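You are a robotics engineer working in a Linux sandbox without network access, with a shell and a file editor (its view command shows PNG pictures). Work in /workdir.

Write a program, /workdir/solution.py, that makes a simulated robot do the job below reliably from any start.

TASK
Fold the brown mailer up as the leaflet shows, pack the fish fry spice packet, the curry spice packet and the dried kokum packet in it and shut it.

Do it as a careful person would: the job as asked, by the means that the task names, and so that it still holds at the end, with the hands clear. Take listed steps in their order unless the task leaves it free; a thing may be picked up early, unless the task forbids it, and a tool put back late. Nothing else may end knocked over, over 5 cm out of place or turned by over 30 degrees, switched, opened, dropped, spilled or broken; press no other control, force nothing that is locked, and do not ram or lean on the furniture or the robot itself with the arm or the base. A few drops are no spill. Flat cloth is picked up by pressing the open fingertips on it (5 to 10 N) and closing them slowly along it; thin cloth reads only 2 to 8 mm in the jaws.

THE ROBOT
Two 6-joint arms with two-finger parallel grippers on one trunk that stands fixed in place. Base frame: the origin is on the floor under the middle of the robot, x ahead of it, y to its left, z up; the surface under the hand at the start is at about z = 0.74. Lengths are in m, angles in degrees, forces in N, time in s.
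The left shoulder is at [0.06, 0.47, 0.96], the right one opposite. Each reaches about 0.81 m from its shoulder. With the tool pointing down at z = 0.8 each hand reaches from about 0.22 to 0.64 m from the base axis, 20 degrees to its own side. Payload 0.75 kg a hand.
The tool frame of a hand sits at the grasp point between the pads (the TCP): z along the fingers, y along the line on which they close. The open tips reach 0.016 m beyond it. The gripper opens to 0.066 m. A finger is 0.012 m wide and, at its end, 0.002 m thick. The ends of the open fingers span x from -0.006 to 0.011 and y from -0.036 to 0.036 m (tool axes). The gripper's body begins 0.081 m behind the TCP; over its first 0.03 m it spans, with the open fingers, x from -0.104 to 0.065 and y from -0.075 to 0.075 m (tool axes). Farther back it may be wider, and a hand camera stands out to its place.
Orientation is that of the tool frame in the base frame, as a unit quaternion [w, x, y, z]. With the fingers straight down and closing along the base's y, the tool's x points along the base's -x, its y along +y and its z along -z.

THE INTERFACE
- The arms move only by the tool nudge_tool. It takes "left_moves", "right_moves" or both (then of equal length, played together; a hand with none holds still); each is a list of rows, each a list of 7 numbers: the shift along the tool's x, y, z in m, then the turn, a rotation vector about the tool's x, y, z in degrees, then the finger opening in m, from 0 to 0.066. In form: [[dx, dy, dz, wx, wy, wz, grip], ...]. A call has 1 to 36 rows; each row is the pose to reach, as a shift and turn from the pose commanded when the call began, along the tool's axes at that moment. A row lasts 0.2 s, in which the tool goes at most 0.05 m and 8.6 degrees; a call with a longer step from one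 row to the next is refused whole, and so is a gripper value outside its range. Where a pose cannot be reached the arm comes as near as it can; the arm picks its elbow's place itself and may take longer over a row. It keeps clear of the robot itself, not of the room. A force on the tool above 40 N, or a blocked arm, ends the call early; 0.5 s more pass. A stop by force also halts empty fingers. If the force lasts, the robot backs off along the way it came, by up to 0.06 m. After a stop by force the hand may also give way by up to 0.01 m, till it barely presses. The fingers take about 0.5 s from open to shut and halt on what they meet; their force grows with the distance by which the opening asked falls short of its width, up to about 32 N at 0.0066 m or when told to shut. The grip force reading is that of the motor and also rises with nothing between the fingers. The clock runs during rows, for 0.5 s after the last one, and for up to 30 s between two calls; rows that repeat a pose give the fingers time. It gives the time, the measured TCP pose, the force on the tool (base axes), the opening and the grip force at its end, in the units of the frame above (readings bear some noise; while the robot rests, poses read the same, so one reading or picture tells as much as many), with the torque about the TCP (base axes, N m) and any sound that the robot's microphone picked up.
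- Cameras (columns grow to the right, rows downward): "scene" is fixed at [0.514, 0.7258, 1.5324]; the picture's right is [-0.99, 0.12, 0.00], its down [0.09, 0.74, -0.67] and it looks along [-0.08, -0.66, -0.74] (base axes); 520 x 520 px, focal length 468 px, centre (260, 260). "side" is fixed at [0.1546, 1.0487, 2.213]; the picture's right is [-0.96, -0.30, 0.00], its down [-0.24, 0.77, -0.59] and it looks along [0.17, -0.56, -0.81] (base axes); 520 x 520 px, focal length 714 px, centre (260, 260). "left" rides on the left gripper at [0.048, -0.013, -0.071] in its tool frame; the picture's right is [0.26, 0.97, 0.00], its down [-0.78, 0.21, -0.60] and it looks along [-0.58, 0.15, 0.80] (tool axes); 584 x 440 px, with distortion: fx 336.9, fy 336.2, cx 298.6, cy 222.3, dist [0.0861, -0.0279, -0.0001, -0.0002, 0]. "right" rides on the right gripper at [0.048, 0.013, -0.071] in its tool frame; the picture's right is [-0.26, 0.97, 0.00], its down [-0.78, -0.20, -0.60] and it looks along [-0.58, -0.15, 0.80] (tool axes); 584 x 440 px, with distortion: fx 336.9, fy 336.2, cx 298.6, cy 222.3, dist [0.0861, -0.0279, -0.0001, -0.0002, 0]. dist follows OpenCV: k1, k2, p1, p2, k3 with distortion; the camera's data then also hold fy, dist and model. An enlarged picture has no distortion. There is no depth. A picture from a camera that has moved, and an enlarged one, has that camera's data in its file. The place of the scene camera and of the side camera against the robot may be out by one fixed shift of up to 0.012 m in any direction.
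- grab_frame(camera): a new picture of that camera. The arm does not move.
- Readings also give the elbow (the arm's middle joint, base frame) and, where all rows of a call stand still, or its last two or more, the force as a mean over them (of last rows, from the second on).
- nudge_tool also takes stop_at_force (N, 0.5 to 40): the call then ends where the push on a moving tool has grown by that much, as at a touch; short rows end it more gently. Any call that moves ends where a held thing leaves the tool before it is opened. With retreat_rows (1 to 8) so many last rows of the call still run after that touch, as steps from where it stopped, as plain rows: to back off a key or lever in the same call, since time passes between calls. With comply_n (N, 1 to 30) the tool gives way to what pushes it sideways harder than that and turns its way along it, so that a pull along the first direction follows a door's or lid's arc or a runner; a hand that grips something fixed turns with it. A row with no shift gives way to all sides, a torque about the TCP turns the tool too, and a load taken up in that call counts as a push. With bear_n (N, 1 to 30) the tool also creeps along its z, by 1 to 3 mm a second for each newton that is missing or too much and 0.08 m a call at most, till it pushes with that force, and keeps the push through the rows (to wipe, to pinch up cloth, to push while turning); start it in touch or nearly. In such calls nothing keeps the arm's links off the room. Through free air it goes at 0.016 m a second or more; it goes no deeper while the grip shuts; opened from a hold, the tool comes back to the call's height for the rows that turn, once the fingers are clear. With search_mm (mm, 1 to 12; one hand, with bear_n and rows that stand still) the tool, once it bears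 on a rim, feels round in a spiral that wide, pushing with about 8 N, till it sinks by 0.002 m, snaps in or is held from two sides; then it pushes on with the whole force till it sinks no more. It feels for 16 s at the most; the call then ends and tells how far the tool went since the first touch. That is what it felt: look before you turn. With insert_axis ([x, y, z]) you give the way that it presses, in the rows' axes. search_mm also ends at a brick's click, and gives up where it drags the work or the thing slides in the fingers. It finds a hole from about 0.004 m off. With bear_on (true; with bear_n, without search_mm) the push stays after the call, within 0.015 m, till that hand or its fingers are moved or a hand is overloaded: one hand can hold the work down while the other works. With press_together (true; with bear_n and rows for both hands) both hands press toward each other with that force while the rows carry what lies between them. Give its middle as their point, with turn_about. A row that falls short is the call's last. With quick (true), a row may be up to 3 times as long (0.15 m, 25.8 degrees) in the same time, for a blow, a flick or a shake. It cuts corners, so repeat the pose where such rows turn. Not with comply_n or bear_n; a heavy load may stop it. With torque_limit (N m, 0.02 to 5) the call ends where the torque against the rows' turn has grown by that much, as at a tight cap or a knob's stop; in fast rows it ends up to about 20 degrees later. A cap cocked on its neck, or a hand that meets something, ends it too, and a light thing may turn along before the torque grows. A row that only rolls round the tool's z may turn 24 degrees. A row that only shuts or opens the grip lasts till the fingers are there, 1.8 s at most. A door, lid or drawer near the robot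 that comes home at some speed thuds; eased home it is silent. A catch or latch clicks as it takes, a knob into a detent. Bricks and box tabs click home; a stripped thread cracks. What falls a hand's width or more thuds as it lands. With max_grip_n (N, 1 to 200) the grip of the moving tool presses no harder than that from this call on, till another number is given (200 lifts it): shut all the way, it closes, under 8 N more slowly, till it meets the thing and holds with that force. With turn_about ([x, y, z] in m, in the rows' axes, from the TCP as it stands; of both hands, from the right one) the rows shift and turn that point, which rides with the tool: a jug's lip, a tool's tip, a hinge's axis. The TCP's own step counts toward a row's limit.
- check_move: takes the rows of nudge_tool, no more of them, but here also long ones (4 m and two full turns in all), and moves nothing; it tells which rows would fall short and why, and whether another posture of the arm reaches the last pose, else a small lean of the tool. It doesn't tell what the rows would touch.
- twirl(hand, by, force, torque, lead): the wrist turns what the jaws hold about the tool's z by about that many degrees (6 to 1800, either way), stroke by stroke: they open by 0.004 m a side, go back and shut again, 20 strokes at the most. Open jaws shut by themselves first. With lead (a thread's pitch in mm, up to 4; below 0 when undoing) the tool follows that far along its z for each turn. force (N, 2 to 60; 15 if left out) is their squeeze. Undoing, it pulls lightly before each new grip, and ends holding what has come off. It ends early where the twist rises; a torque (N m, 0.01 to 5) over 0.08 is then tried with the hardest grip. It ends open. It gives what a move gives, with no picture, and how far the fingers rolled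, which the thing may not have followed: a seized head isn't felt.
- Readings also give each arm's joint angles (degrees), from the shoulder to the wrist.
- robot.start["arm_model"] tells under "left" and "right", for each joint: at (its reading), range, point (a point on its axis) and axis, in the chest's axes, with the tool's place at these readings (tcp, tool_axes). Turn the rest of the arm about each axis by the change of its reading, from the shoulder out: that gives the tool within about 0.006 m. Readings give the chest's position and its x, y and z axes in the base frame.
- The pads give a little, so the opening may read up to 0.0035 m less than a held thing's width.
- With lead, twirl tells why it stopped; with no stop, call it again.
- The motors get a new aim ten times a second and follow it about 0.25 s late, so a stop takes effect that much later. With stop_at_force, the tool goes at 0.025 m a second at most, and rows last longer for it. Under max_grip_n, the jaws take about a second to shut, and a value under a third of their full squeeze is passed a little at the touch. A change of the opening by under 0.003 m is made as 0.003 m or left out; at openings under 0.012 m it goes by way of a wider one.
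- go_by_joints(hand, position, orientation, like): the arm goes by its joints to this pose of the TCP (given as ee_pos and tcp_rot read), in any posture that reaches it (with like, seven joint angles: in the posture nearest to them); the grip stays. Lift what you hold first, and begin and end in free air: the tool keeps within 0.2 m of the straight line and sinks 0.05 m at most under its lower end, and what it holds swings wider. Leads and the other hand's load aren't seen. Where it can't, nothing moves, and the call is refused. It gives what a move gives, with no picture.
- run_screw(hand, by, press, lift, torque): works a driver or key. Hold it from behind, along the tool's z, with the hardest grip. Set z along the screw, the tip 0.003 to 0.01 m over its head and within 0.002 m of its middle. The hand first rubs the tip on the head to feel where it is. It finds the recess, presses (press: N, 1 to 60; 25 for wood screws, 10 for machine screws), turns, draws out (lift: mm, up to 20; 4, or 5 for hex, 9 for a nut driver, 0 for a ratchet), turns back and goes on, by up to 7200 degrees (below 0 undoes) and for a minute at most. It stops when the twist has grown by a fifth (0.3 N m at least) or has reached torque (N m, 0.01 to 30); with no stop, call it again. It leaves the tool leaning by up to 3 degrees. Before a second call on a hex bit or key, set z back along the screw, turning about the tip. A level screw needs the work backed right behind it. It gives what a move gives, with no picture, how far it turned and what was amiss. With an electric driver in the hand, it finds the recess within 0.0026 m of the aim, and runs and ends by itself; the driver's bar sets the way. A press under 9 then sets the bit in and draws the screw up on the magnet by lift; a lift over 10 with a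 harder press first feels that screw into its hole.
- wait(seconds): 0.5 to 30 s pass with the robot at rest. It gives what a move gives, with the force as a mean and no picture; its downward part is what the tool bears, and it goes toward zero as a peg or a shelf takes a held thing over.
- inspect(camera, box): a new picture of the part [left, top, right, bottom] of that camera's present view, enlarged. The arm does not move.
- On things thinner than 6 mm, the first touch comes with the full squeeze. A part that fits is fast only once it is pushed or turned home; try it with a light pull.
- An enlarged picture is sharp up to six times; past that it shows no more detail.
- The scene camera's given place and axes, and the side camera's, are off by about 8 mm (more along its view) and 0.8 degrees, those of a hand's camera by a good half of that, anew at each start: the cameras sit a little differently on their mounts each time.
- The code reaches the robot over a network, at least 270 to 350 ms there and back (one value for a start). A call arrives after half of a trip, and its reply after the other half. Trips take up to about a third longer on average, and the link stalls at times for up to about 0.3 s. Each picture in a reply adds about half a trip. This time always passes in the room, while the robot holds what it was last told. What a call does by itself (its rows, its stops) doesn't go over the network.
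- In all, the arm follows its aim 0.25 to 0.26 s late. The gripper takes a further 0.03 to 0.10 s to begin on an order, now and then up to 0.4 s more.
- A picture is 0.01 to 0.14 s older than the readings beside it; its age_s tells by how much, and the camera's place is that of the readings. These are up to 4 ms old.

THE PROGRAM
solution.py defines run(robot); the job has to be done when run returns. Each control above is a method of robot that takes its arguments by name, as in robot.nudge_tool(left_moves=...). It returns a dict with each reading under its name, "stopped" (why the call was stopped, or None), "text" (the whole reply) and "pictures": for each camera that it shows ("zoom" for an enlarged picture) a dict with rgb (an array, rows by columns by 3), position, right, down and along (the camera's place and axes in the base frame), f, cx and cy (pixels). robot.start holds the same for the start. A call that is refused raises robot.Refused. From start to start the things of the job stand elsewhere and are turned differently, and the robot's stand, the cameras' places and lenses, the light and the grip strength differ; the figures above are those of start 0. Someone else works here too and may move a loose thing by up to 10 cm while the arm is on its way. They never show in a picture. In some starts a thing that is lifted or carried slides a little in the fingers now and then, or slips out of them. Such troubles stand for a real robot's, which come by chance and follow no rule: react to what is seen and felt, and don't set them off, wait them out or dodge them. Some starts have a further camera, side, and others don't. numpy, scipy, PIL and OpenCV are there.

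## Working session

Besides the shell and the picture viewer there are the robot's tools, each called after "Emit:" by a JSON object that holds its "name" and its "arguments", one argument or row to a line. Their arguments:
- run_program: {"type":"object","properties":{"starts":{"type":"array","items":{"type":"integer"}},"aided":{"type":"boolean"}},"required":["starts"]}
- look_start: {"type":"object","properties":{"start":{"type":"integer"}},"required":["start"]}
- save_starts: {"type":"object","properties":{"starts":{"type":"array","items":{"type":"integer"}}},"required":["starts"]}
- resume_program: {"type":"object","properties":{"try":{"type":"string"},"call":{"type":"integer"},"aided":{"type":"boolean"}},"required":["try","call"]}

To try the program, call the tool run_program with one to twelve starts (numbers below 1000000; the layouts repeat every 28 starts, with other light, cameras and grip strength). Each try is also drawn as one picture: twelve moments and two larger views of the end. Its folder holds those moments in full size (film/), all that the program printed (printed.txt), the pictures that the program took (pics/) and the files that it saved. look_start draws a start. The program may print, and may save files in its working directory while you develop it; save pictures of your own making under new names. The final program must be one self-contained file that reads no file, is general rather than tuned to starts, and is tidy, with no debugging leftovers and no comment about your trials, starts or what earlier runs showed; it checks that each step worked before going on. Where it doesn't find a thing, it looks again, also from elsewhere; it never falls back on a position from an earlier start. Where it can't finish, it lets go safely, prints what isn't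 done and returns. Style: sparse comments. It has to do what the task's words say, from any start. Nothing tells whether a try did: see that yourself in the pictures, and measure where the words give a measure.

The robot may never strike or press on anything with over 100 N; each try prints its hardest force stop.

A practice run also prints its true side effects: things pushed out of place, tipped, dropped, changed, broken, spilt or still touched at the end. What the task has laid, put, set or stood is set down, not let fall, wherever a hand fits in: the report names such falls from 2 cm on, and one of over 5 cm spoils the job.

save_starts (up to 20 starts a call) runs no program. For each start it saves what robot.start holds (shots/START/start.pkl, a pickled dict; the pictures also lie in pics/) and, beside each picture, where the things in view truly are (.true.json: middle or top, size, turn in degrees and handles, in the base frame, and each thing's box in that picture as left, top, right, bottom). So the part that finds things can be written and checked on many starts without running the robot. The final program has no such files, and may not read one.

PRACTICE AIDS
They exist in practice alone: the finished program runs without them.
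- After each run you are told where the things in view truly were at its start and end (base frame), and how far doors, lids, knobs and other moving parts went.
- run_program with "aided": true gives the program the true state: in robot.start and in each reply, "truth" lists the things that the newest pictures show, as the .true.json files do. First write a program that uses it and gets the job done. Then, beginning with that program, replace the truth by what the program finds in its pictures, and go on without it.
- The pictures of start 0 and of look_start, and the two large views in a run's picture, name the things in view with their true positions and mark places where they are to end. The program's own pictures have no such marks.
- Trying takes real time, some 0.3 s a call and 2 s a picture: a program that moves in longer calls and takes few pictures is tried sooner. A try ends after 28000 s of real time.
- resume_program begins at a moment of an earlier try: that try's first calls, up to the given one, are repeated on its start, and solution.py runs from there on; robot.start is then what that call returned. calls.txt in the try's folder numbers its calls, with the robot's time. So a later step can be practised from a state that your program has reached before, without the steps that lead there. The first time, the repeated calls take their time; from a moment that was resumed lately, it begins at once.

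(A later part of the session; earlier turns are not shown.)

```bash
cd /workdir && cat src/a_core.py src/b_model.py src/z_dev.py
```

```text
"""Folds a roll-end mailer, packs three packets into it and shuts it."""
import re
from itertools import product

import cv2
import numpy as np
from scipy.linalg import block_diag
from scipy.ndimage import gaussian_filter1d, minimum_filter1d
from scipy.optimize import least_squares
from scipy.spatial.transform import Rotation

TABLE = 0.74
OPEN = 0.066
TIP = np.array([0.0028, 0, 0.016])
UP = np.array([0.0, 0.0, 1.0])


class Trouble(Exception):
    """A step that could not be done."""


def rot(vector):
    return cv2.Rodrigues(np.asarray(vector, float))[0]


def rotvec(matrix):
    return Rotation.from_matrix(matrix).as_rotvec()


def rot_y(degrees):
    c, s = np.cos(np.radians(degrees)), np.sin(np.radians(degrees))
    return np.array([[c, 0, s], [0, 1, 0], [-s, 0, c]])


def rot_z(degrees):
    c, s = np.cos(np.radians(degrees)), np.sin(np.radians(degrees))
    return np.array([[c, -s, 0], [s, c, 0], [0, 0, 1]])


def tool(heading, tilt=0, roll=0):
    """Tool axes: the fingers lean out of the vertical by tilt, towards heading."""
    return rot_z(heading) @ rot_y(180 - tilt) @ rot_z(roll)


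def lowest(axes):
    """How far a fingertip's lowest corner lies under its middle."""
    return np.abs(axes[2, :2]) @ [0.0047, 0.002]


def clear_of_stand(p, axes):
    """Whether the gripper's body keeps off the robot's stand."""
    corners = p + np.array(list(product((-0.03, 0.06), (-0.075, 0.075), (-0.081, -0.115)))) @ axes.T
    return np.maximum(corners[:, 0] - 0.175, corners[:, 2] - 0.835).min() > 0


def between(a, b, step, turn):
    """Poses (position, axes, opening) after a, up to b, in even steps."""
    w = rotvec(a[1].T @ b[1])
    n = int(np.ceil(max(1, np.linalg.norm(b[0] - a[0]) / step, np.degrees(np.linalg.norm(w)) / turn)))
    return [(a[0] + (b[0] - a[0]) * t, a[1] @ rot(w * t), a[2] + (b[2] - a[2]) * t)
            for t in np.arange(1, n + 1) / n]


# ---------------------------------------------------------------- arms

class Arm:
    """One arm, with its sag, joint friction and softness allowed for."""

    UPPER, BEND, FORE, HAND = 0.30594, 11.31, 0.3, 0.1996
    LOW = np.array([-172, -100, 5, -172, 8, -172])
    HIGH = np.array([172, 68, 175, 172, 123, 172])
    STIFFNESS = np.array([1.1, 5.5, 4.3, 1.0, 1.0, 0.2])

    def __init__(self, rig, name):
        self.rig, self.name = rig, name
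        self.side = 1 if name == 'left' else -1
        self.shoulder = np.array([0.06, 0.47 * self.side, 0.96])
        self.error = np.zeros(9)
        self.way = np.zeros(6)
        self.reset(min(OPEN, self.width()))

    def reset(self, grip):
        self.sent, self.aim = (*self.reading(), grip), (*self.read(), grip)
        self.q = self.strained = self.joints()
        self.push, self.unsure = np.zeros(3), True

    def reading(self):
        w, x, y, z = self.rig.state[self.name + '_tcp_rot']
        return np.array(self.rig.state[self.name + '_ee_pos']), Rotation.from_quat([x, y, z, w]).as_matrix()

    def read(self, error=None):
        """Where the tool truly is, given the errors of the six joint readings and of the shoulder's place."""
        error = self.error if error is None else error
        p, axes = self.reading()
        (a, plain), (b, true) = self.links(self.joints())[:2], self.links(self.joints() + error[:6])[:2]
        return p + b - a + error[6:], true @ plain.T @ axes

    def tip(self, finger=0):
        """Where one fingertip, or the middle between both, truly is."""
        p, axes = self.read()
        return p + axes @ (TIP + [0, self.side * finger * self.width() / 2, 0])

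    def joints(self):
        return np.delete(self.rig.state[self.name + '_joint angles'], 2)

    def width(self):
        return self.rig.state[self.name + '_width']

    def force(self):
        return np.array(self.rig.state[self.name + '_contact_force'])

    def links(self, q):
        """Tool position and axes, and each joint's point and axis."""
        waist = rot_z(-self.side * q[0])
        upper = waist @ rot_y(q[1])
        fore = upper @ rot_y(q[2])
        rolled = fore @ rot_z(-self.side * q[3])
        axes = rolled @ rot_y(q[4]) @ rot_z(-self.side * q[5])
        elbow = self.shoulder + upper @ [0.06, 0, 0.3]
        wrist = elbow + fore[:, 2] * self.FORE
        points = np.array([self.shoulder, self.shoulder, elbow, wrist, wrist, wrist])
        spins = np.array([-self.side * UP, waist[:, 1], waist[:, 1], -self.side * fore[:, 2],
                          rolled[:, 1], -self.side * axes[:, 2]])
        return wrist + axes[:, 2] * self.HAND, axes, points, spins

    def solve(self, p, axes, slack=0):
        """Joint readings for a true tool pose, or None; the last joint may stay short by slack."""
        d = p - self.error[6:] - axes[:, 2] * self.HAND - self.shoulder
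        span = np.linalg.norm(d)
        if not 0.12 < span < self.UPPER + self.FORE - 0.006:
            return None
        heading = np.degrees(np.arctan2(d[1], d[0]))
        slope = np.degrees(np.arccos(d[2] / span))
        upper, fore = (np.degrees(np.arccos((a * a + span * span - b * b) / (2 * a * span)))
                       for a, b in ((self.UPPER, self.FORE), (self.FORE, self.UPPER)))
        lift = slope - upper - self.BEND
        m = (rot_z(heading) @ rot_y(slope + fore)).T @ axes
        a, b, c = np.degrees([np.arctan2(m[1, 2], m[0, 2]), np.arccos(np.clip(m[2, 2], -1, 1)),
                              np.arctan2(m[2, 1], -m[2, 0])])
        q = np.array([-self.side * heading, lift, slope + fore - lift, -self.side * a, b, -self.side * c])
        q -= self.error[:6]
        q[5] = np.clip(q[5], -170, 170) if abs(q[5]) < 170 + slack else q[5]
        return q if np.all((q > self.LOW) & (q < self.HIGH)) else None

    def nearest(self, p, axes):
        """Joint readings for a pose, with the tool leaning a little about its tip where that is needed to reach."""
        tip = p + axes @ TIP
        spin = np.cross(axes[:, 2], tip - self.shoulder)
        for lean in np.arange(0, 12, 0.5):
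            leaning = rot(spin * np.radians(lean) / np.linalg.norm(spin)) @ axes
            q = self.solve(tip - leaning @ TIP, leaning, 9)
            if q is not None:
                if lean or abs(q[5]) == 170: say('LEAN', self.name, lean, q[5].round(), tip.round(2))  #dev
                return q
        raise Trouble(f'the {self.name} hand cannot reach {p.round(2)}')

    def pointing(self, tip):
        """An easy pose with the shut fingers' tip at a point."""
        out = (tip - self.shoulder)[:2]
        axes = tool(np.degrees(np.arctan2(out[1], out[0])), np.interp(np.linalg.norm(out), (0.45, 0.72), (8, 40)))
        return tip - axes @ TIP, axes, 0.0

    def viewing(self, point, heading, slant, distance):
        """Pose from which the hand's camera sees a point between the open fingers."""
        axes = tool(heading, slant - 27)
        p = point - axes @ (np.array([-0.455, 0.117 * self.side, 0.883]) * distance + [0.048, -0.013 * self.side, -0.071])
        wrist = p - axes[:, 2] * self.HAND - self.shoulder
        out = np.linalg.norm(wrist[:2])
        excess = 1 - np.clip(out, 0.165, np.sqrt(0.58 ** 2 - wrist[2] ** 2)) / out
        return p - wrist * [excess, excess, 0], axes, OPEN

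    def command(self, pose, push):
        """The pose to ask for so that the arm rests at pose and pushes with push."""
        q = self.nearest(*pose[:2])
        p, _, points, spins = self.links(q)
        lever = np.cross(spins, p - points)
        strained = q + lever @ push / self.STIFFNESS
        self.way = np.clip(self.way + (strained - self.strained) / 0.1, -1, 1)
        self.q, self.strained = q, strained
        elbow, wrist, hand = (np.hypot(*(x - self.shoulder)[:2]) for x in (points[2], points[3], p))
        load = 0.4 * elbow + 0.4 * wrist + 0.2 * hand
        sag = np.array([0, 3.35 * load, 1.35 * (0.7 * wrist + 0.3 * hand - elbow),
                        -1.5 * lever[3, 2], -lever[4, 2], 0])
        friction = np.array([0.15, 0.05 + 2 * load, 0.43, 0.18, 0.2, 0.18])
        return (*self.links(strained - sag + friction * self.way)[:2], pose[2])

    def rows(self, poses, push=(0, 0, 0), step=0.035, turn=7.5, dwell=0):
        """Rows through the poses; the push goes over evenly into the new one."""
        path = [self.aim]
        for pose in poses:
            path += between(path[-1], pose, step, turn)
        quick = 3 if step > 0.05 else 1
        rows = [self.sent]
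        for i, pose in enumerate(path[1:], 1):
            now = self.push + (np.array(push) - self.push) * i / (len(path) - 1)
            rows += between(rows[-1], self.command(pose, now), 0.049 * quick, 8.5 * quick)
        self.aim, self.sent, self.push = path[-1], rows[-1], np.array(push, float)
        return rows[1:] + rows[-1:] * round(dwell / 0.2)

    def go(self, *poses, **options):
        self.rig.go({self: poses}, **options)

    def settle(self):
        """Work off an error that friction has left, by stepping aside and back."""
        error = self.read()[0] - self.aim[0]
        if np.linalg.norm(error) > 0.002:
            self.go(self.shifted(-error * 0.005 / np.linalg.norm(error)), self.aim, step=0.003)

    def grip(self, opening, force=200):
        self.rig.play({self: (self.sent, self.rows([self.shifted(grip=opening)], self.push, dwell=0.4))}, max_grip_n=force)

    def shifted(self, shift=(0, 0, 0), grip=None):
        return self.aim[0] + shift, self.aim[1], self.aim[2] if grip is None else grip

    def route(self, pose):
        """Poses on the straight way in joint space to a pose."""
        goal = self.nearest(*pose[:2])
        n = int(np.abs(goal - self.q).max() / 17) + 1
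        poses = []
        for t in np.arange(1, n + 1) / n:
            p, axes = self.links(self.q + (goal - self.q) * t + self.error[:6])[:2]
            p += self.error[6:]
            p[2] = max(p[2], min(pose[0][2], self.aim[0][2]))
            poses.append((p, axes, pose[2]))
        return poses

    def travel(self, pose):
        self.rig.travel({self: pose})

    def jump(self, pose):
        """Go by joints, after which the commanded pose is known exactly."""
        p, axes, _ = self.command(pose, np.zeros(3))
        x, y, z, w = map(float, Rotation.from_matrix(axes).as_quat())
        self.rig.call('go_by_joints', hand=self.name, position=p.tolist(), orientation=[w, x, y, z],
                      like=np.insert(self.q, 2, 0).tolist())
        self.sent, self.aim, self.push = (p, axes, self.aim[2]), (*pose[:2], self.aim[2]), np.zeros(3)
        self.unsure = False
        self.rig.log([self])  #dev


class Rig:
    """The robot's two arms and its latest readings."""

    def __init__(self, robot):
        self.robot, self.state = robot, robot.start
        self.left, self.right = Arm(self, 'left'), Arm(self, 'right')
        self.clicks = 0

    def call(self, control, **arguments):
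        try:
            self.state = getattr(self.robot, control)(**arguments)
        except self.robot.Refused as refusal:
            self.restart(self.left, self.right)
            raise Trouble(f'a move was refused: {refusal}') from None

    def restart(self, *stopped):
        """A stop leaves both arms slack: go on from their readings, and let the other hand press again."""
        pressing = {arm: (arm.aim, arm.push) for arm in (self.left, self.right) if arm not in stopped and arm.push.any()}
        for arm in (self.left, self.right):
            arm.reset(arm.aim[2])
        for arm, (aim, push) in pressing.items():
            arm.go(aim, push=push)

    def play(self, moves, **options):
        """Play the rows of one or both arms: {arm: (pose commanded before, rows)}."""
        count = max(len(rows) for _, rows in moves.values())
        left = {arm: [start] + rows + rows[-1:] * (count - len(rows)) for arm, (start, rows) in moves.items()}
        while count > 0:
            call = {arm.name + '_moves': [
                [*map(float, (*(axes.T @ (q - p)), *np.degrees(rotvec(axes.T @ r)), np.clip(grip, 0, OPEN)))]
                for q, r, grip in rows[:36]] for arm, ((p, axes, _), *rows) in left.items()}
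            self.call('nudge_tool', **call, **options)
            self.log(moves)  #dev
            self.clicks += 'click' in self.state.get('heard', '')
            short = {arm: text for arm in left for key, text in self.state.items() if arm.name + ' hand out of reach' in key}
            for arm in short:
                arm.unsure = True
            stop = self.state['stopped']
            if not stop:
                done = min([int(re.search(r'\d+', text)[0]) for text in short.values()], default=36)
                left = {arm: rows[done:] for arm, rows in left.items()}
            elif 'left the tool' in stop:
                row = int(re.search(r'row (\d+)', stop)[1])
                left = {arm: left[arm][max(1, row - 1):] if arm in left else [arm.sent] * (count + 2 - max(2, row))
                        for arm in (self.left, self.right)}
                left = {arm: [(*arm.reading(), rows[0][2])] + rows for arm, rows in left.items()}
            else:
                self.restart(*moves)
                raise Trouble('a move was cut short')
            count = min(map(len, left.values())) - 1

    def go(self, paths, push=(0, 0, 0), **options):
        """Move one or both arms through their poses: {arm: poses}."""
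        self.play({arm: (arm.sent, arm.rows(poses, push[arm] if isinstance(push, dict) else push, **options))
                   for arm, poses in paths.items()})

    def travel(self, goals):
        """Move one or both arms quickly through free air: {arm: pose}."""
        self.play({arm: (arm.sent, arm.rows(arm.route(pose), step=0.09, turn=22, dwell=0.2))
                   for arm, pose in goals.items()}, quick=True)
        for arm in goals:
            if arm.unsure or np.linalg.norm(arm.read()[0] - arm.aim[0]) > 0.009:
                note('jump', arm.name, arm.unsure, ((arm.read()[0] - arm.aim[0]) * 1e3).round())  #dev
                arm.jump(arm.aim)


# ---------------------------------------------------------------- the mailer's shape

def die_cut():
    """Panels of the flat blank: parent, a point on the crease, its axis, outline.

    The frame's origin is the middle of the base; x runs from front to back, y to the left.
    """
    def rect(x0, x1, y0, y1):
        return [(x0, y0), (x1, y0), (x1, y1), (x0, y1)]

    panels = {
        'base': (None, None, None, rect(-0.0515, 0.0515, -0.103, 0.103)),
        'front': ('base', (-0.0515, 0), (0, 1), rect(-0.125, -0.0515, -0.1, 0.1)),
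        'back': ('base', (0.0515, 0), (0, -1), rect(0.0515, 0.125, -0.1, 0.1)),
        'lid': ('back', (0.125, 0), (0, -1), rect(0.125, 0.224, -0.0924, 0.0924)),
        'tuck': ('lid', (0.224, 0), (0, -1), [(0.224, -0.088), (0.272, -0.088), (0.286, -0.082), (0.292, -0.068),
                                              (0.292, 0.068), (0.286, 0.082), (0.272, 0.088), (0.224, 0.088)]),
    }
    ear = [(0.0545, 0.1), (0.1225, 0.1), (0.1225, 0.12), (0.105, 0.148), (0.0545, 0.148)]
    for n, s in (('l', 1), ('r', -1)):
        for name, parent, outline in (
                ('fe', 'front', [(-x, y) for x, y in ear]),
                ('be', 'back', ear),
                ('out', 'base', rect(-0.053, 0.053, 0.1032, 0.1763)),
                ('top', n + 'out', rect(-0.049, 0.049, 0.1763, 0.1833)),
                ('in', n + 'top', [(-0.049, 0.1833), (0.049, 0.1833), (0.0465, 0.2555), (-0.0465, 0.2555)]),
                ('wing', 'lid', [(0.127, 0.0924), (0.217, 0.0924), (0.194, 0.156), (0.17, 0.155), (0.143, 0.126)])):
            panels[n + name] = (parent, (0, s * outline[0][1]), (s, 0), [(x, s * y) for x, y in outline])
    return panels


PANELS = die_cut()
HALF = 0.0015


def frames(angles):
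    """Turn and shift of each panel, for crease angles in degrees."""
    result = {'base': (np.eye(3), UP * HALF)}
    for name, (parent, point, axis, _) in PANELS.items():
        if parent:
            axes, shift = result[parent]
            turn, point = rot(np.radians(angles.get(name, 0)) * np.array([*axis, 0])), np.array([*point, 0])
            result[name] = (axes @ turn, shift + axes @ (point - turn @ point))
    return result


def on(angles, name, x, y, z=0.0):
    """Where a point of the flat blank gets to."""
    axes, shift = frames(angles)[name]
    return axes @ [x, y, z] + shift
import pickle, sys, traceback, base64
np.set_printoptions(precision=4,suppress=True,linewidth=200)
LOG=open('log.txt','w'); NOTE=open('notes.txt','w'); SHOTS=[]; CALLS=[]; T={}; SEEN=[]; BEFORE=[]; CHECK={}
SHORT={'front wall':'front','back wall':'back','lid':'lid','tuck flap':'tuck'}
for _s in('left','right'): SHORT.update({f'{_s} {a}':_s[0]+b for a,b in(('front ear','fe'),('back ear','be'),('outer wall','out'),('wall top','top'),('inner wall','in'),('lid wing','wing'))})
KNOWN={'stopped','text','clock','chest position','chest axes','pictures','truth','stops so far'}
VARIANT=0
def say(*a): print(*a,file=LOG,flush=True)
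def note(*a): say('##',*a); print(*a,file=NOTE,flush=True)
def absorb(r):
    if r.get('truth'): SEEN[:]=[]
    for t in r.get('truth') or []:
        n=t['name'].replace('brown mailer ',''); n=SHORT.get(n,n); T[n]=t; SEEN.append(n)
def tangles(): return ' '.join('%s=%.0f'%(n,T[n]['now']) for n in sorted(SEEN) if abs(T[n].get('now',0))>1.5)
def tframe():
    m=T['brown mailer']; return np.array([*m['centre'][:2],TABLE]),(m['yaw']+90+90)%180-90
def tbox(): return '%.0f %.0f %.0f %.0f/%.0f'%(*(np.array(T['brown mailer']['centre'])-[0,0,.7415])*1e3,tframe()[1],T['brown mailer'].get('tilt',0)) if 'brown mailer' in SEEN else ''
def tfind(k): return next((t for n,t in T.items() if n.startswith(k) and n in SEEN),None)
def terr(k,x):
    t=tfind(k); return '?' if t is None else '%.0f %.0f %.0f %.0f'%(*(x[:3]-t['centre'])*1e3,(x[3]-t['yaw']+90)%180-90)
def tpack(k):
    t=tfind(k)
    if t is None or 'brown mailer' not in T: return ''
    c,y=tframe(); return 'in box %s yaw %.0f tilt %.0f'%((rot_z(-y)@(t['centre']-c)*1e3).round(),(t['yaw']-y)%180,t['tilt'])
class Spy:
    def __init__(s,robot): s.r=robot; s.start=robot.start; s.Refused=robot.Refused; s.last=robot.start; absorb(robot.start)
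    def __getattr__(s,name):
        def call(**k):
            r=getattr(s.r,name)(**k); absorb(r); d={a:b for a,b in r.items() if a not in('pictures','text')}; d['call']=(name,k); CALLS.append(d)
            if 'left_ee_pos' in r: s.last=d
            for p in r.get('pictures',{}).values(): SHOTS.append(dict(cam=k.get('camera'),box=k.get('box'),pic=p,r={a:b for a,b in s.last.items() if a!='pictures'},n=len(CALLS),T={n:T[n] for n in SEEN}))
            return r
        return call
def _log(s,arms):
    r=s.state
    for a in arms: say(len(CALLS),'%.0fs'%r['clock'],a.name[0],(a.read()[0]*1e3).round().astype(int),((a.read()[0]-a.aim[0])*1e3).round().astype(int),'F',a.force().round().astype(int),'w%.1f'%(a.width()*1e3),r['stopped'] or '',*[f'{k}: {v}' for k,v in r.items() if k not in KNOWN and not k.startswith(('left','right'))],'|',tbox(),tangles())
    for k,v in r.items():
        if 'out of reach' in k: note(len(CALLS),'REACH',k[:5],v[:150])
Rig.log=_log
def _mark(s,tag,cam=None):
    if cam: s.rig.robot.grab_frame(camera=cam)
    note(len(CALLS),tag,'|',tbox(),tangles())
Job.mark=_mark
def _report(s,arm):
    d=(s.pose-[*tframe()[0][:2],tframe()[1]])*[1e3,1e3,1] if 'brown mailer' in SEEN else s.pose*[1e3,1e3,1]; sd=np.sqrt(np.diag(s.cov))[33:]
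    A=[f"{n}={a:.0f}"+(f"({T[n]['now']:.0f})" if n in SEEN else '')+('?'*int(e>3)) for (n,a),e in zip(s.angles.items(),sd) if abs(a)>2.5 or n in SEEN and abs(T[n]['now'])>2.5]
    note(len(CALLS),'look',arm.name[0],'/'.join(map(str,s.scores)),'%.0f %.0f %.1f'%tuple(d),*A)
Scene.report=_report
def zoom(job,cam='side',size=.22):
    P=job.pics; cam=cam if cam in P else 'scene'; c=P[cam]; d=job.place([0,0,.06])-c['position']; z=d@c['along']; u=c['f']*(d@c['right'])/z+c['cx']; v=c['f']*(d@c['down'])/z+c['cy']; w=min(250,c['f']*size/z)
    u=np.clip(u,w,520-w); v=np.clip(v,w,520-w); job.rig.robot.inspect(camera=cam,box=[int(u-w),int(v-w),int(u+w),int(v+w)])
def _plain(o): return {k:v for k,v in vars(o).items() if k not in('rig','scene','left','right','picture','mounted','robot','latest')}
def checkpoint(j,name):
    st={k:v for k,v in j.rig.state.items() if k not in('pictures','text','truth','arm_model')}
    CHECK[name]=pickle.dumps(dict(n=len(CALLS),job=_plain(j),scene=_plain(j.scene),left=_plain(j.left),right=_plain(j.right),state=st,mounted=[a.name for a in j.scene.mounted]))
    pickle.dump(CHECK,open('check.pkl','wb')); note(len(CALLS),'%.0fs'%st['clock'],'>>',name)
WANT=dict(back_wall=dict(back=62),front_wall=dict(front=55),left_ears=dict(lfe=75,lbe=75),left_side=dict(lout=75),left_latch=dict(ltop=70,back=85),
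          right_ears=dict(rfe=75,rbe=75),right_flap=dict(rout=8),right_side=dict(rout=75),right_latch=dict(rtop=70),fold_tuck=dict(tuck=50),left_wing=dict(lwing=85),right_wing=dict(rwing=85),shut=dict(lid=85,tuck=80))
def run(robot):
    try:
        global VARIANT; VARIANT=int(abs(robot.start['right_ee_pos'][0])*1e4+.5)
        spy=Spy(robot); skip=None; troubles=0
        if RESUME:
            c=pickle.loads(base64.b64decode(RESUME[1])); spy.start=spy.last=c['state']; j=Job(spy); skip=RESUME[0]; CALLS.extend([None]*c['n'])
            for o,k in((j,'job'),(j.scene,'scene'),(j.left,'left'),(j.right,'right')): vars(o).update(c[k])
            j.scene.mounted={getattr(j,h) for h in c['mounted']}
        else: j=Job(spy); j.pics={k:{a:b for a,b in p.items() if a!='rgb'} for k,p in robot.start['pictures'].items()}
        for task,steps in Job.TASKS.items():
            again=''
            while True:
                try:
                    if again and task!='find the mailer': checkpoint(j,'trouble'+again); j.take_stock()
                    for f in steps:
                        if skip and f.__name__!=skip: continue
                        skip=None
                        checkpoint(j,f.__name__+again)
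                        if f.__name__==STOP: return
                        f(j)
                        bad=[(n,T[n]['now']) for n,lo in WANT.get(f.__name__,{}).items() if n in SEEN and T[n]['now']<lo]
                        if bad: note('BAD',bad); zoom(j)
                        if j.rig.state['clock']>1500: raise Exception('too long')
                    break
                except Trouble as e:
                    note('TROUBLE',str(e)[:200],[(f.name,f.lineno) for f in traceback.extract_tb(e.__traceback__)][1:]); print('TROUBLE',e); zoom(j)
                    troubles+=1; again=str(troubles)
                    if troubles>TRIES: raise
        j.rig.travel({a:j.park(a) for a in(j.left,j.right)}); checkpoint(j,'end')
    except Exception as e:
        note('FAILED',repr(e)[:200],[(f.name,f.lineno) for f in traceback.extract_tb(e.__traceback__)][1:]); print('FAILED',repr(e)[:100])
    finally: pickle.dump(SHOTS,open('shots.pkl','wb')); pickle.dump(CALLS,open('log.pkl','wb')); pickle.dump(BEFORE,open('before.pkl','wb'))
```

```bash
cd /workdir && cat src/c_sight.py src/d_packets.py
```

```text
# ---------------------------------------------------------------- fitting shapes to pictures

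class Picture:
    """A camera picture as brightness and warmth of colour, with the dark robot masked out."""

    def __init__(self, shot):
        self.rgb = shot['rgb']
        self.place = np.array(shot['position'], float)
        self.axes = np.column_stack([shot['right'], shot['down'], shot['along']])
        self.focal = np.array([shot['f'], shot.get('fy', shot['f'])])
        self.centre = np.array([shot['cx'], shot['cy']]) - 0.5
        self.bend = shot.get('dist', (0, 0))[:2]
        self.logs = np.log(cv2.GaussianBlur(self.rgb.astype(np.float32), (0, 0), 0.7) + 4)
        self.light = self.logs.mean(2)
        self.warm = self.logs[..., 0] - self.logs[..., 2]
        tint = np.maximum(0, cv2.GaussianBlur(self.warm, (0, 0), 2) - np.percentile(self.warm, 20) - 0.05)
        dark = (self.light + 3 * tint < np.percentile(self.light, 75) - 0.9).astype(np.uint8)
        dark = cv2.morphologyEx(dark, cv2.MORPH_OPEN, np.ones((7, 7)))
        self.free = 1 - cv2.dilate(dark, np.ones((9, 9))).astype(np.float32)

    def pixels(self, points):
        """Where points given in the camera's axes appear."""
        flat = points[..., :2] / np.maximum(points[..., 2:], 1e-3)
        square = np.minimum((flat ** 2).sum(-1, keepdims=True), 1.5)
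        return flat * (1 + self.bend[0] * square + self.bend[1] * square ** 2) * self.focal + self.centre

    def hide(self, points):
        """Mask out a solid whose corners are given in the camera's axes."""
        hull = cv2.convexHull(self.pixels(points).round().astype(np.int32))
        cv2.fillConvexPoly(self.free, hull, 0)
        cv2.polylines(self.free, [hull], True, 0, 7)

    def sample(self, layer, pixels):
        flat = pixels.reshape(len(pixels), -1, 2).astype(np.float32)
        values = cv2.remap(layer, flat[..., 0], flat[..., 1], cv2.INTER_LINEAR)
        return values.reshape(pixels.shape[:-1] + layer.shape[2:])

    def across(self, ends, normals, offsets, *layers):
        """Mean profiles of the layers across line pieces."""
        line = ends[:, :1] + (ends[:, 1:] - ends[:, :1]) * np.linspace(0, 1, 9)[:, None]
        grid = line[:, :, None] + (offsets[..., None] * normals[:, None])[:, None]
        return [self.sample(layer, grid).mean(1) for layer in layers]


def drop(profiles, width):
    """Height of a downward step at each place of the profiles."""
    return -2.5 * width * gaussian_filter1d(profiles, width, axis=1, order=1)


def dip(profiles, width):
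    return 2.8 * width ** 2 * gaussian_filter1d(profiles, width, axis=1, order=2)


def peaks(scores, offsets, count=5):
    """Offsets and heights of each profile's highest peaks."""
    before, here, after = scores[:, :-2], scores[:, 1:-1], scores[:, 2:]
    heights = np.where((here > before) & (here >= after) & (before > 0) & (after > 0), here, 0)
    places = offsets[:, 1:-1] + (offsets[:, 1:2] - offsets[:, :1]) * (before - after) / np.minimum(
        2 * (before - 2 * here + after), -1e-6)
    best = np.argsort(-heights, 1)[:, :count]
    return np.take_along_axis(places, best, 1), np.take_along_axis(heights, best, 1)


def associate(slopes, places, odds, noise, mean, cov, beam=60):
    """Kalman filter over the pieces that follows the likeliest choices among their peaks."""
    means, covs, scores = mean[None], cov[None], np.zeros(1)
    for i in np.argsort(-odds.max(1) ** 2 / (odds.sum(1) + 1)):
        gains = covs @ slopes[i]
        spread = (gains @ slopes[i] + noise[i] ** 2)[:, None]
        errors = places[i] - (means @ slopes[i])[:, None]
        options = np.log(odds[i] + 1e-9) - errors ** 2 / (2 * spread) - np.log(2 * np.pi * spread) / 2
        options = np.column_stack([options, np.full(len(means), MISSED)])
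        settled = spread < 4 * noise[i] ** 2
        options[settled & (options < options.max(1, keepdims=True))] = -np.inf
        options += scores[:, None]
        best = np.argsort(-options.ravel())[:beam]
        parent, choice = np.divmod(best[options.ravel()[best] > options.max() - 25], options.shape[1])
        step = gains[parent] / spread[parent] * (choice < odds.shape[1])[:, None]
        means = means[parent] + step * errors[parent, choice % odds.shape[1]][:, None]
        covs = covs[parent] - step[:, :, None] * gains[parent][:, None]
        scores = options[parent, choice]
    return means[0], covs[0], scores[0]


MISSED = -0.7


def fit(picture, shape, mean, cov, limit=60, rounds=3):
    """Improve an estimate so that the shape's lines lie on those of the picture.

    shape(x) picks line pieces and returns a function that gives their ends in the camera's axes,
    a point on the inner side of each, and a function that rates profiles across them.
    """
    x, result = mean, (mean, cov, 0.0)
    for turn in range(rounds):
        ends_at, inner, rate = shape(x)
        points = ends_at(x)
        ends = picture.pixels(points)
        middle, run = ends.mean(1), ends[:, 1] - ends[:, 0]
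        length = np.linalg.norm(run, axis=1)
        normals = run[:, ::-1] * [1, -1] / (length[:, None] + 1e-9)
        normals *= np.where(((picture.pixels(inner) - middle) * normals).sum(1) > 0, -1, 1)[:, None]
        slopes = np.column_stack([((picture.pixels(ends_at(x + 1e-5 * e)).mean(1) - middle) * normals).sum(1) / 1e-5
                                  for e in np.eye(len(x))])
        doubt = np.sqrt(((slopes @ cov) * slopes).sum(1))
        reach = np.clip(3 * doubt, 5, limit) if turn < rounds - 1 else np.full(len(doubt), 5)
        spacing = np.clip(0.0008 * picture.focal[0] / np.maximum(points[:, :, 2].mean(1), 0.02), 1, 2.5)
        offsets = spacing[:, None] * np.arange(-reach.max() - 6, reach.max() + 7)
        scores, worth, noise = rate(ends, normals, offsets)
        scores = scores * (np.abs(offsets) < (reach + 3 * spacing)[:, None])
        places, heights = peaks(scores, offsets)
        odds = worth[:, None] * np.minimum(heights, 1.3) ** 2 * np.minimum(length / 15, 1)[:, None]
        use = (points[:, :, 2].min(1) > 0.03) & (length > 4) & (odds.max(1) > 0.5)
        if not use.any():
            break
        step, after, score = associate(slopes[use], places[use], odds[use], (noise * spacing)[use], mean - x, cov)
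        picture.shown = ends, normals, use, places, odds, slopes @ step  #dev
        x = x + step
        result = x, after, score
    return result


def cut_lines():
    """Short pieces of the blank's edges and creases: panel, both ends, outward direction, is a crease."""
    pieces = []
    for index, (name, (_, _, _, outline)) in enumerate(PANELS.items()):
        corners = np.array(outline)
        hinges = [(np.array(point), np.array(axis)) for other, (parent, point, axis, _) in PANELS.items()
                  if parent and name in (other, parent)]
        for a, b in zip(corners, np.roll(corners, -1, 0)):
            length = np.linalg.norm(b - a)
            way = (b - a) / length
            out = way[::-1] * [1, -1]
            out *= np.sign(out @ (a - corners.mean(0)))
            crease = [i for i, (point, axis) in enumerate(hinges) if abs(axis @ out) < 1e-6 and abs((a - point) @ out) < 1e-3]
            if length < 0.018 or crease and (name == 'base' or crease[0] > 0):
                continue
            cuts = np.linspace(0.003, length - 0.003, max(1, round(length / 0.024)) + 1)
            pieces += [(index, [a + way * s, a + way * t], out, bool(crease)) for s, t in zip(cuts, cuts[1:])]
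    base = list(PANELS).index('base')
    pieces += [(base, [(-0.009, y), (0.009, y)], (0, np.sign(y)), True) for y in (SLOT, -SLOT)]
    panel, ends, out, crease = map(np.array, zip(*pieces))
    return panel, np.pad(ends, ((0, 0), (0, 0), (0, 1))), np.pad(out, ((0, 0), (0, 1))), crease


SLOT = 0.0972
LINES = cut_lines()


def depths(rays, axes, shifts):
    """How far along the rays, in their own lengths, each panel is met."""
    result = np.full((len(PANELS), len(rays)), np.inf)
    for i, (_, _, _, outline) in enumerate(PANELS.values()):
        t = (shifts[i] @ axes[i][:, 2]) / (rays @ axes[i][:, 2] + 1e-12)
        local = ((rays * t[:, None] - shifts[i]) @ axes[i])[:, None, :2] - outline
        sides = np.roll(outline, -1, 0) - np.array(outline)
        turns = np.sign(sides[:, 0] * local[..., 1] - sides[:, 1] * local[..., 0])
        inside = (np.abs(turns.sum(1)) == len(outline)) & (t > 0)
        result[i, inside] = t[inside]
    return result


def mailer_shape(picture, placed, angles):
    """The mailer's visible lines; placed(x) gives each panel's axes and shift in the camera's axes."""
    def shape(x):
        panel, ends, out, crease = LINES
        bend = np.clip(np.r_[0, angles(x)][panel], -100, 100) * crease
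        axes, shifts = placed(x)
        middle = np.einsum('nij,nj->ni', axes[panel], ends.mean(1)) + shifts[panel]
        outward = np.einsum('nij,nj->ni', axes[panel], out)
        facing = -np.sign((axes[panel][:, :, 2] * middle).sum(1))
        distance = np.linalg.norm(middle, axis=1)
        seen = depths(middle, axes, shifts).min(0) > 1 - 0.005 / distance
        backed = np.isfinite(depths(middle + outward * 0.004, axes, shifts).min(0))
        slant = -(outward * middle).sum(1) / distance * ~crease
        mitre = UP - out * np.tan(np.radians(bend / 2))[:, None]
        pick = np.r_[np.flatnonzero(seen), np.flatnonzero(seen & (slant > 0.25))]
        cut = np.arange(len(pick)) >= seen.sum()
        side = np.where((slant[pick] > 0) & ~cut, -1, 1) * facing[pick]
        ends = ends[pick] + (side[:, None] * HALF * mitre[pick])[:, None]
        panel, crease, backed, bent = panel[pick], crease[pick], backed[pick], np.abs(bend[pick]) > 20
        raised = (middle[pick] - shifts[0]) @ axes[0][:, 2] > 0.004

        def ends_at(y):
            axes, shifts = placed(y)
            return np.einsum('nij,nkj->nki', axes[panel], ends) + shifts[panel][:, None]

        def rate(pixels, normals, offsets):
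            light, warm, free = picture.across(pixels, normals, offsets, picture.light, picture.warm, picture.free)
            outline = (1.5 * drop(warm, 1.6) - 0.5 * drop(warm, 4.5)) / 0.18
            line = dip(light, 1.8) / np.where(crease, 0.06, 0.15)[:, None]
            step = drop(light, 1.2) / 0.2
            outline = np.maximum(outline, step / 4 * raised[:, None])
            scores = np.select([kind[:, None] for kind in (cut, crease & bent, crease, backed)],
                               [0.6 * step, 0.5 * line + 1.5 * np.abs(step), line, np.maximum(line, np.abs(step))], outline)
            scores = scores * (minimum_filter1d(free, 5, axis=1) > 0.8)
            return scores, np.where(crease | backed | cut, 15, 40), np.where(backed & ~crease, 1.3, 0.9)

        return ends_at, (middle - outward * 0.004)[pick], rate
    return shape


def finger_edge(side, front, outer, back):
    """Point on one of an open finger's four long edges, so far back from its tip, in the tool's axes."""
    return [0.0075 + 0.215 * back if front else -0.002 - 0.346 * back,
            side * (0.0357 + 0.4 * back if outer else 0.033 + 0.092 * back), 0.016 - back]


def finger_shape(picture, seen):
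    """The outline of the open fingers; seen(x, points) takes points from the tool's axes to the camera's."""
    ends = []
    for side in (1, -1):
        ends += [[finger_edge(side, edge, edge, back + step) for step in (0.001, 0.008)]
                 for edge in (True, False) for back in (0, 0.008, 0.016, 0.024)]
        ends += [[(x + step, side * 0.033, 0.016) for step in (0, 0.0038)] for x in (-0.001, 0.0028)]
    ends = np.array(ends)
    back = 0.02 - ends[:, :, 2].mean(1)
    inner = np.column_stack([np.full(len(ends), 0.003), np.sign(ends[:, 0, 1]) * (0.034 + 0.2 * back), 0.016 - back])

    def rate(pixels, normals, offsets):
        light, = picture.across(pixels, normals, offsets, picture.light)
        within = ((pixels > 3) & (pixels < np.array(picture.light.shape[::-1]) - 4)).all((1, 2))
        return -drop(light, 1.0) / 0.7 * within[:, None], np.full(len(light), 60), np.full(len(light), 0.8)

    return lambda x: (lambda y: seen(y, ends), seen(x, inner), rate)


def covered(picture, axes, shifts):
    """Warmth of the unmasked pixels within the outline of panels that are given in the camera's axes."""
    mask = np.zeros(picture.free.shape, np.uint8)
    for (_, _, _, outline), turn, shift in zip(PANELS.values(), axes, shifts):
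        cv2.fillConvexPoly(mask, picture.pixels(outline @ turn[:, :2].T + shift).round().astype(np.int32), 1)
    return picture.warm[(mask * picture.free > 0.5) & (picture.light > np.percentile(picture.light, 75) - 0.6)]


def find_mailer(picture, place, axes, angles, guess, shift, turn):
    """The place and turn near a guess at which the mailer's outline best matches a picture."""
    panel, ends, out, crease = LINES
    pick = ~crease | (np.abs(np.r_[0, list(angles.values())][panel]) > 20)
    turns, shifts = (np.array(a)[panel[pick]] for a in zip(*frames(angles).values()))
    layers = np.dstack([cv2.GaussianBlur(picture.warm, (0, 0), 2), picture.free])

    def rate(pose, xs, width):
        spots = np.array([(pose[0] + x, pose[1] + y, TABLE) for x in xs for y in xs]) - place
        inner, outer = (picture.sample(layers, picture.pixels(
            (spots @ axes)[:, None] + (np.einsum('nij,nj->ni', turns, (ends.mean(1) + d * out)[pick]) + shifts)
            @ rot_z(pose[2]).T @ axes)) for d in (-width, width))
        scores = (np.clip(inner[..., 0] - outer[..., 0], -0.2, 0.2) * inner[..., 1] * outer[..., 1]).sum(1)
        return scores.max(), (*(spots[scores.argmax()] + place)[:2], pose[2])

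    def best(pose, shift, turn, width):
        return sorted((rate((*pose[:2], pose[2] + yaw), np.arange(-shift, shift + 1e-6, width), width)
                       for yaw in np.arange(-turn, turn + 1, 400 * width)), reverse=True)

    return np.array(max(best(pose, 0.012, 4, 0.004)[0] for _, pose in best(guess, shift, turn, 0.012)[:4])[1])


class Scene:
    """One joint estimate of the arms' and cameras' errors, the mailer's place and its creases' angles."""

    CREASES = list(PANELS)[1:]
    ARM = [0.4, 0.4, 0.5, 2.5, 2.5, 2.5] + [0.0025] * 3 + [0.005] * 3 + [0.005] * 3
    JITTER = [0.0008] * 3 + [0.003] * 3
    POSE = slice(30, 33)

    def __init__(self, rig):
        self.rig = rig
        self.cov = np.diag(self.ARM * 2 + [1, 1, 90] + [0.2] * len(self.CREASES)) ** 2
        self.x = np.zeros(len(self.cov))
        self.mounted, self.level = set(), {}

    @property
    def pose(self):
        return self.x[self.POSE].copy()

    @property
    def angles(self):
        return dict(zip(self.CREASES, self.x[33:]))

    def assume(self, index, value, doubt):
        self.x[index] = value
        self.cov[index] = self.cov[:, index] = 0
        self.cov[index, index] = doubt ** 2

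    def expect(self, doubt, **angles):
        for name, angle in angles.items():
            self.assume(33 + self.CREASES.index(name), angle, doubt)

    def expect_pose(self, pose=None, shift=0.006, turn=2.5):
        for i, (value, doubt) in enumerate(zip(self.pose if pose is None else pose, (shift, shift, turn))):
            self.assume(30 + i, value, doubt)

    def camera(self, arm, picture):
        """Functions of the estimate: the camera's place and axes in the tool's frame and in the room."""
        p, axes = arm.reading()
        place, turned = axes.T @ (picture.place - p), axes.T @ picture.axes
        first = 0 if arm.side > 0 else 15

        def on_tool(x):
            return place + x[first + 9:first + 12], rot(x[first + 12:first + 15]) @ turned

        def in_room(x):
            (p, axes), (c, view) = arm.read(x[first:first + 9]), on_tool(x)
            jitter = np.r_[x[len(self.x):], np.zeros(6)]
            return p + axes @ c + jitter[:3], rot(jitter[3:6]) @ axes @ view

        return on_tool, in_room

    def snap(self, arm):
        """Take a picture with the fingers open; the first ones also show how the camera sits on the hand."""
        picture = Picture(self.rig.robot.grab_frame(camera=arm.name)['pictures'][arm.name])
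        on_tool, in_room = self.camera(arm, picture)

        def seen(x, points):
            place, axes = on_tool(x)
            return (points - place) @ axes

        if arm not in self.mounted:
            x, cov, score = fit(picture, finger_shape(picture, seen), self.x, self.cov)
            note(f'fingers {score:.0f}')  #dev
            if score > 25:
                self.x, self.cov = x, cov
                self.mounted.add(arm)
        for side in (1, -1):
            picture.hide(seen(self.x, np.array([finger_edge(side, front, outer, back) for front in (True, False)
                                                for outer in (True, False) for back in (0, 0.055)])))
        self.latest = picture, in_room
        return self.latest

    def packet(self, name, height):
        """Fit a packet to the latest picture."""
        picture, in_room = self.latest
        return find_packet(picture, *in_room(self.x), name, height)

    def loosen(self):
        """Allow for the mailer having shifted and its raised panels having settled."""
        raised = [on(self.angles, name, *np.mean(PANELS[name][3], 0))[2] > 0.004 for name in self.CREASES]
        self.cov += np.diag(np.r_[np.zeros(30), 0.003, 0.003, 1, 3 * np.array(raised)]) ** 2

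    def look(self, arm, shift=0.11, turn=28, **guesses):
        """Fit the mailer to a new picture from this hand, and tell whether it was made out.

        It may have gone by shift and turn. Guesses give for some creases a row of angles to start from, the likeliest last.
        """
        picture, in_room = self.snap(arm)
        n, fits, before = len(self.x), [], (self.x, self.cov)

        def placed(x):
            place, axes = in_room(x)
            yaw, origin = rot_z(x[32]), np.array([x[30], x[31], TABLE])
            turns, shifts = map(np.array, zip(*frames(dict(zip(self.CREASES, x[33:]))).values()))
            return axes.T @ yaw @ turns, (shifts @ yaw.T + origin - place) @ axes

        BEFORE.append(dict(x=self.x.copy(), cov=self.cov.copy(), shot=len(SHOTS) - 1, guesses=dict(guesses, shift=shift, turn=turn), level=dict(self.level)))  #dev
        starts = [dict(zip(guesses, angles)) for angles in zip(*guesses.values())] or [{}]
        spot = find_mailer(picture, *in_room(self.x), {**self.angles, **starts[-1]}, self.pose, shift, turn)
        far = np.abs((spot - self.pose) / [0.005, 0.005, 2.5]).max() > 1
        for moved, angles in product((False, True) if far else (False,), starts):
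            self.x, self.cov = (a.copy() for a in before)
            self.expect(9, **angles)
            if moved:
                self.expect_pose(spot, 0.02, 3)
            x, cov, score = fit(picture, mailer_shape(picture, placed, lambda x: x[33:n]), np.r_[self.x, np.zeros(6)],
                                block_diag(self.cov, np.diag(self.JITTER) ** 2), 25 if moved else 60)
            warmth = covered(picture, *placed(x))
            card = np.clip((warmth - self.level.get(arm.name, -np.inf)) / 0.05, -1, 1).sum() / 400
            fits.append((score + card * (arm.name in self.level) - 12 * moved, score, x[:n], cov[:n, :n], warmth))
            fits[-1] += (getattr(picture, 'shown', None), moved)  #dev
        _, score, x, cov, warmth = max(fits, key=lambda result: result[0])[:5]
        self.scores = ['%s%.0f' % ('m' * f[-1], f[0] - max(fits, key=lambda result: result[0])[0] + score) for f in fits]  #dev
        self.picture, self.score, picture.shown, self.card = picture, score, *max(fits, key=lambda result: result[0])[5:]  #dev
        found = score >= 24
        self.x, self.cov = (x, cov) if found else before
        if found:
            self.level[arm.name] = np.percentile(warmth, 35) - 0.085
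            self.rig.left.error, self.rig.right.error = x[:9], x[15:24]
        self.report(arm)  #dev
        return found


# ---------------------------------------------------------------- the packets

PACKETS = {'fish fry': (1.15, 0.1), 'curry': (0.15, 1.6), 'dried kokum': (0.45, -0.6)}
PACKET = np.array([0.1, 0.056, 0.016])
CORNERS = np.array([(x, y, z) for x in (-0.5, 0.5) for y in (-0.5, 0.5) for z in (-0.5, 0.5)]) * PACKET


def packet_outlines(picture, name, strength):
    """Outline pixels of the largest patches that have a packet's colour."""
    chroma = -np.diff(picture.logs, axis=2)
    chroma -= np.median(chroma[picture.free > 0.5], 0)
    colour = np.array(PACKETS[name])
    along, aside = (chroma @ way / (colour @ colour) for way in (colour, colour[::-1] * [1, -1]))
    bright = picture.logs.max(2) > np.percentile(picture.light, 75) - 1.6
    mask = ((along > strength) & (np.abs(aside) < 0.4 * along) & bright).astype(np.uint8)
    mask = cv2.medianBlur(mask, 3)
    _, labels = cv2.connectedComponents(cv2.dilate(mask, np.ones((7, 7))))
    sizes = np.bincount(labels[mask > 0], minlength=1)
    for label in np.argsort(-sizes)[:3]:
        if sizes[label] > 150:
            hull = cv2.convexHull(cv2.findNonZero(mask * (labels == label)))
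            filled = cv2.fillConvexPoly(np.zeros_like(mask), hull, 1)
            yield cv2.findContours(filled, cv2.RETR_EXTERNAL, cv2.CHAIN_APPROX_NONE)[0][0][:, 0].astype(float)


def find_packet(picture, place, axes, name, height):
    """A flat-lying packet's (x, y, z, yaw) and the share of its outline that fits."""
    best = None, 0
    for outline in (*packet_outlines(picture, name, 0.45), *packet_outlines(picture, name, 0.22)):
        flat = first = (outline - picture.centre) / picture.focal
        for _ in range(3):
            flat = flat + first - (picture.pixels(np.c_[flat, np.ones(len(flat))]) - picture.centre) / picture.focal
        rays = np.c_[flat, np.ones(len(flat))] @ axes.T
        if rays[:, 2].max() > -0.2:
            continue
        ground = place + rays * ((height - place[2]) / rays[:, 2:])
        middle, sides, yaw = cv2.minAreaRect(ground[:, :2].astype(np.float32))
        if not (0.035 < max(sides) < 0.16 and 0.1 < middle[0] < 0.85 and abs(middle[1]) < 0.7):
            continue

        def misses(x):
            corners = picture.pixels((x[:3] + CORNERS @ rot_z(x[3]).T - place) @ axes)
            hull = corners[cv2.convexHull(corners.astype(np.float32), returnPoints=False)[:, 0]]
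            edges = np.roll(hull, -1, 0) - hull
            lengths = np.linalg.norm(edges, axis=1)
            normals = edges[:, ::-1] * [1, -1] / lengths[:, None]
            return ((outline[:, None] - hull) * normals).sum(2).max(1) + 1, np.abs(edges).max(1).sum()

        for turn in (yaw, yaw + 90):
            x = least_squares(lambda x: np.r_[misses(x)[0], np.full(30, (x[2] - height) / 0.01)], [*middle, height, turn],
                              x_scale=[0.001, 0.001, 0.002, 1], loss='cauchy', f_scale=1.5, max_nfev=30).x
            errors, perimeter = misses(x)
            share = (np.abs(errors) < 2.5).sum() / perimeter
            if share > best[1]:
                best = x, share
    return best
```

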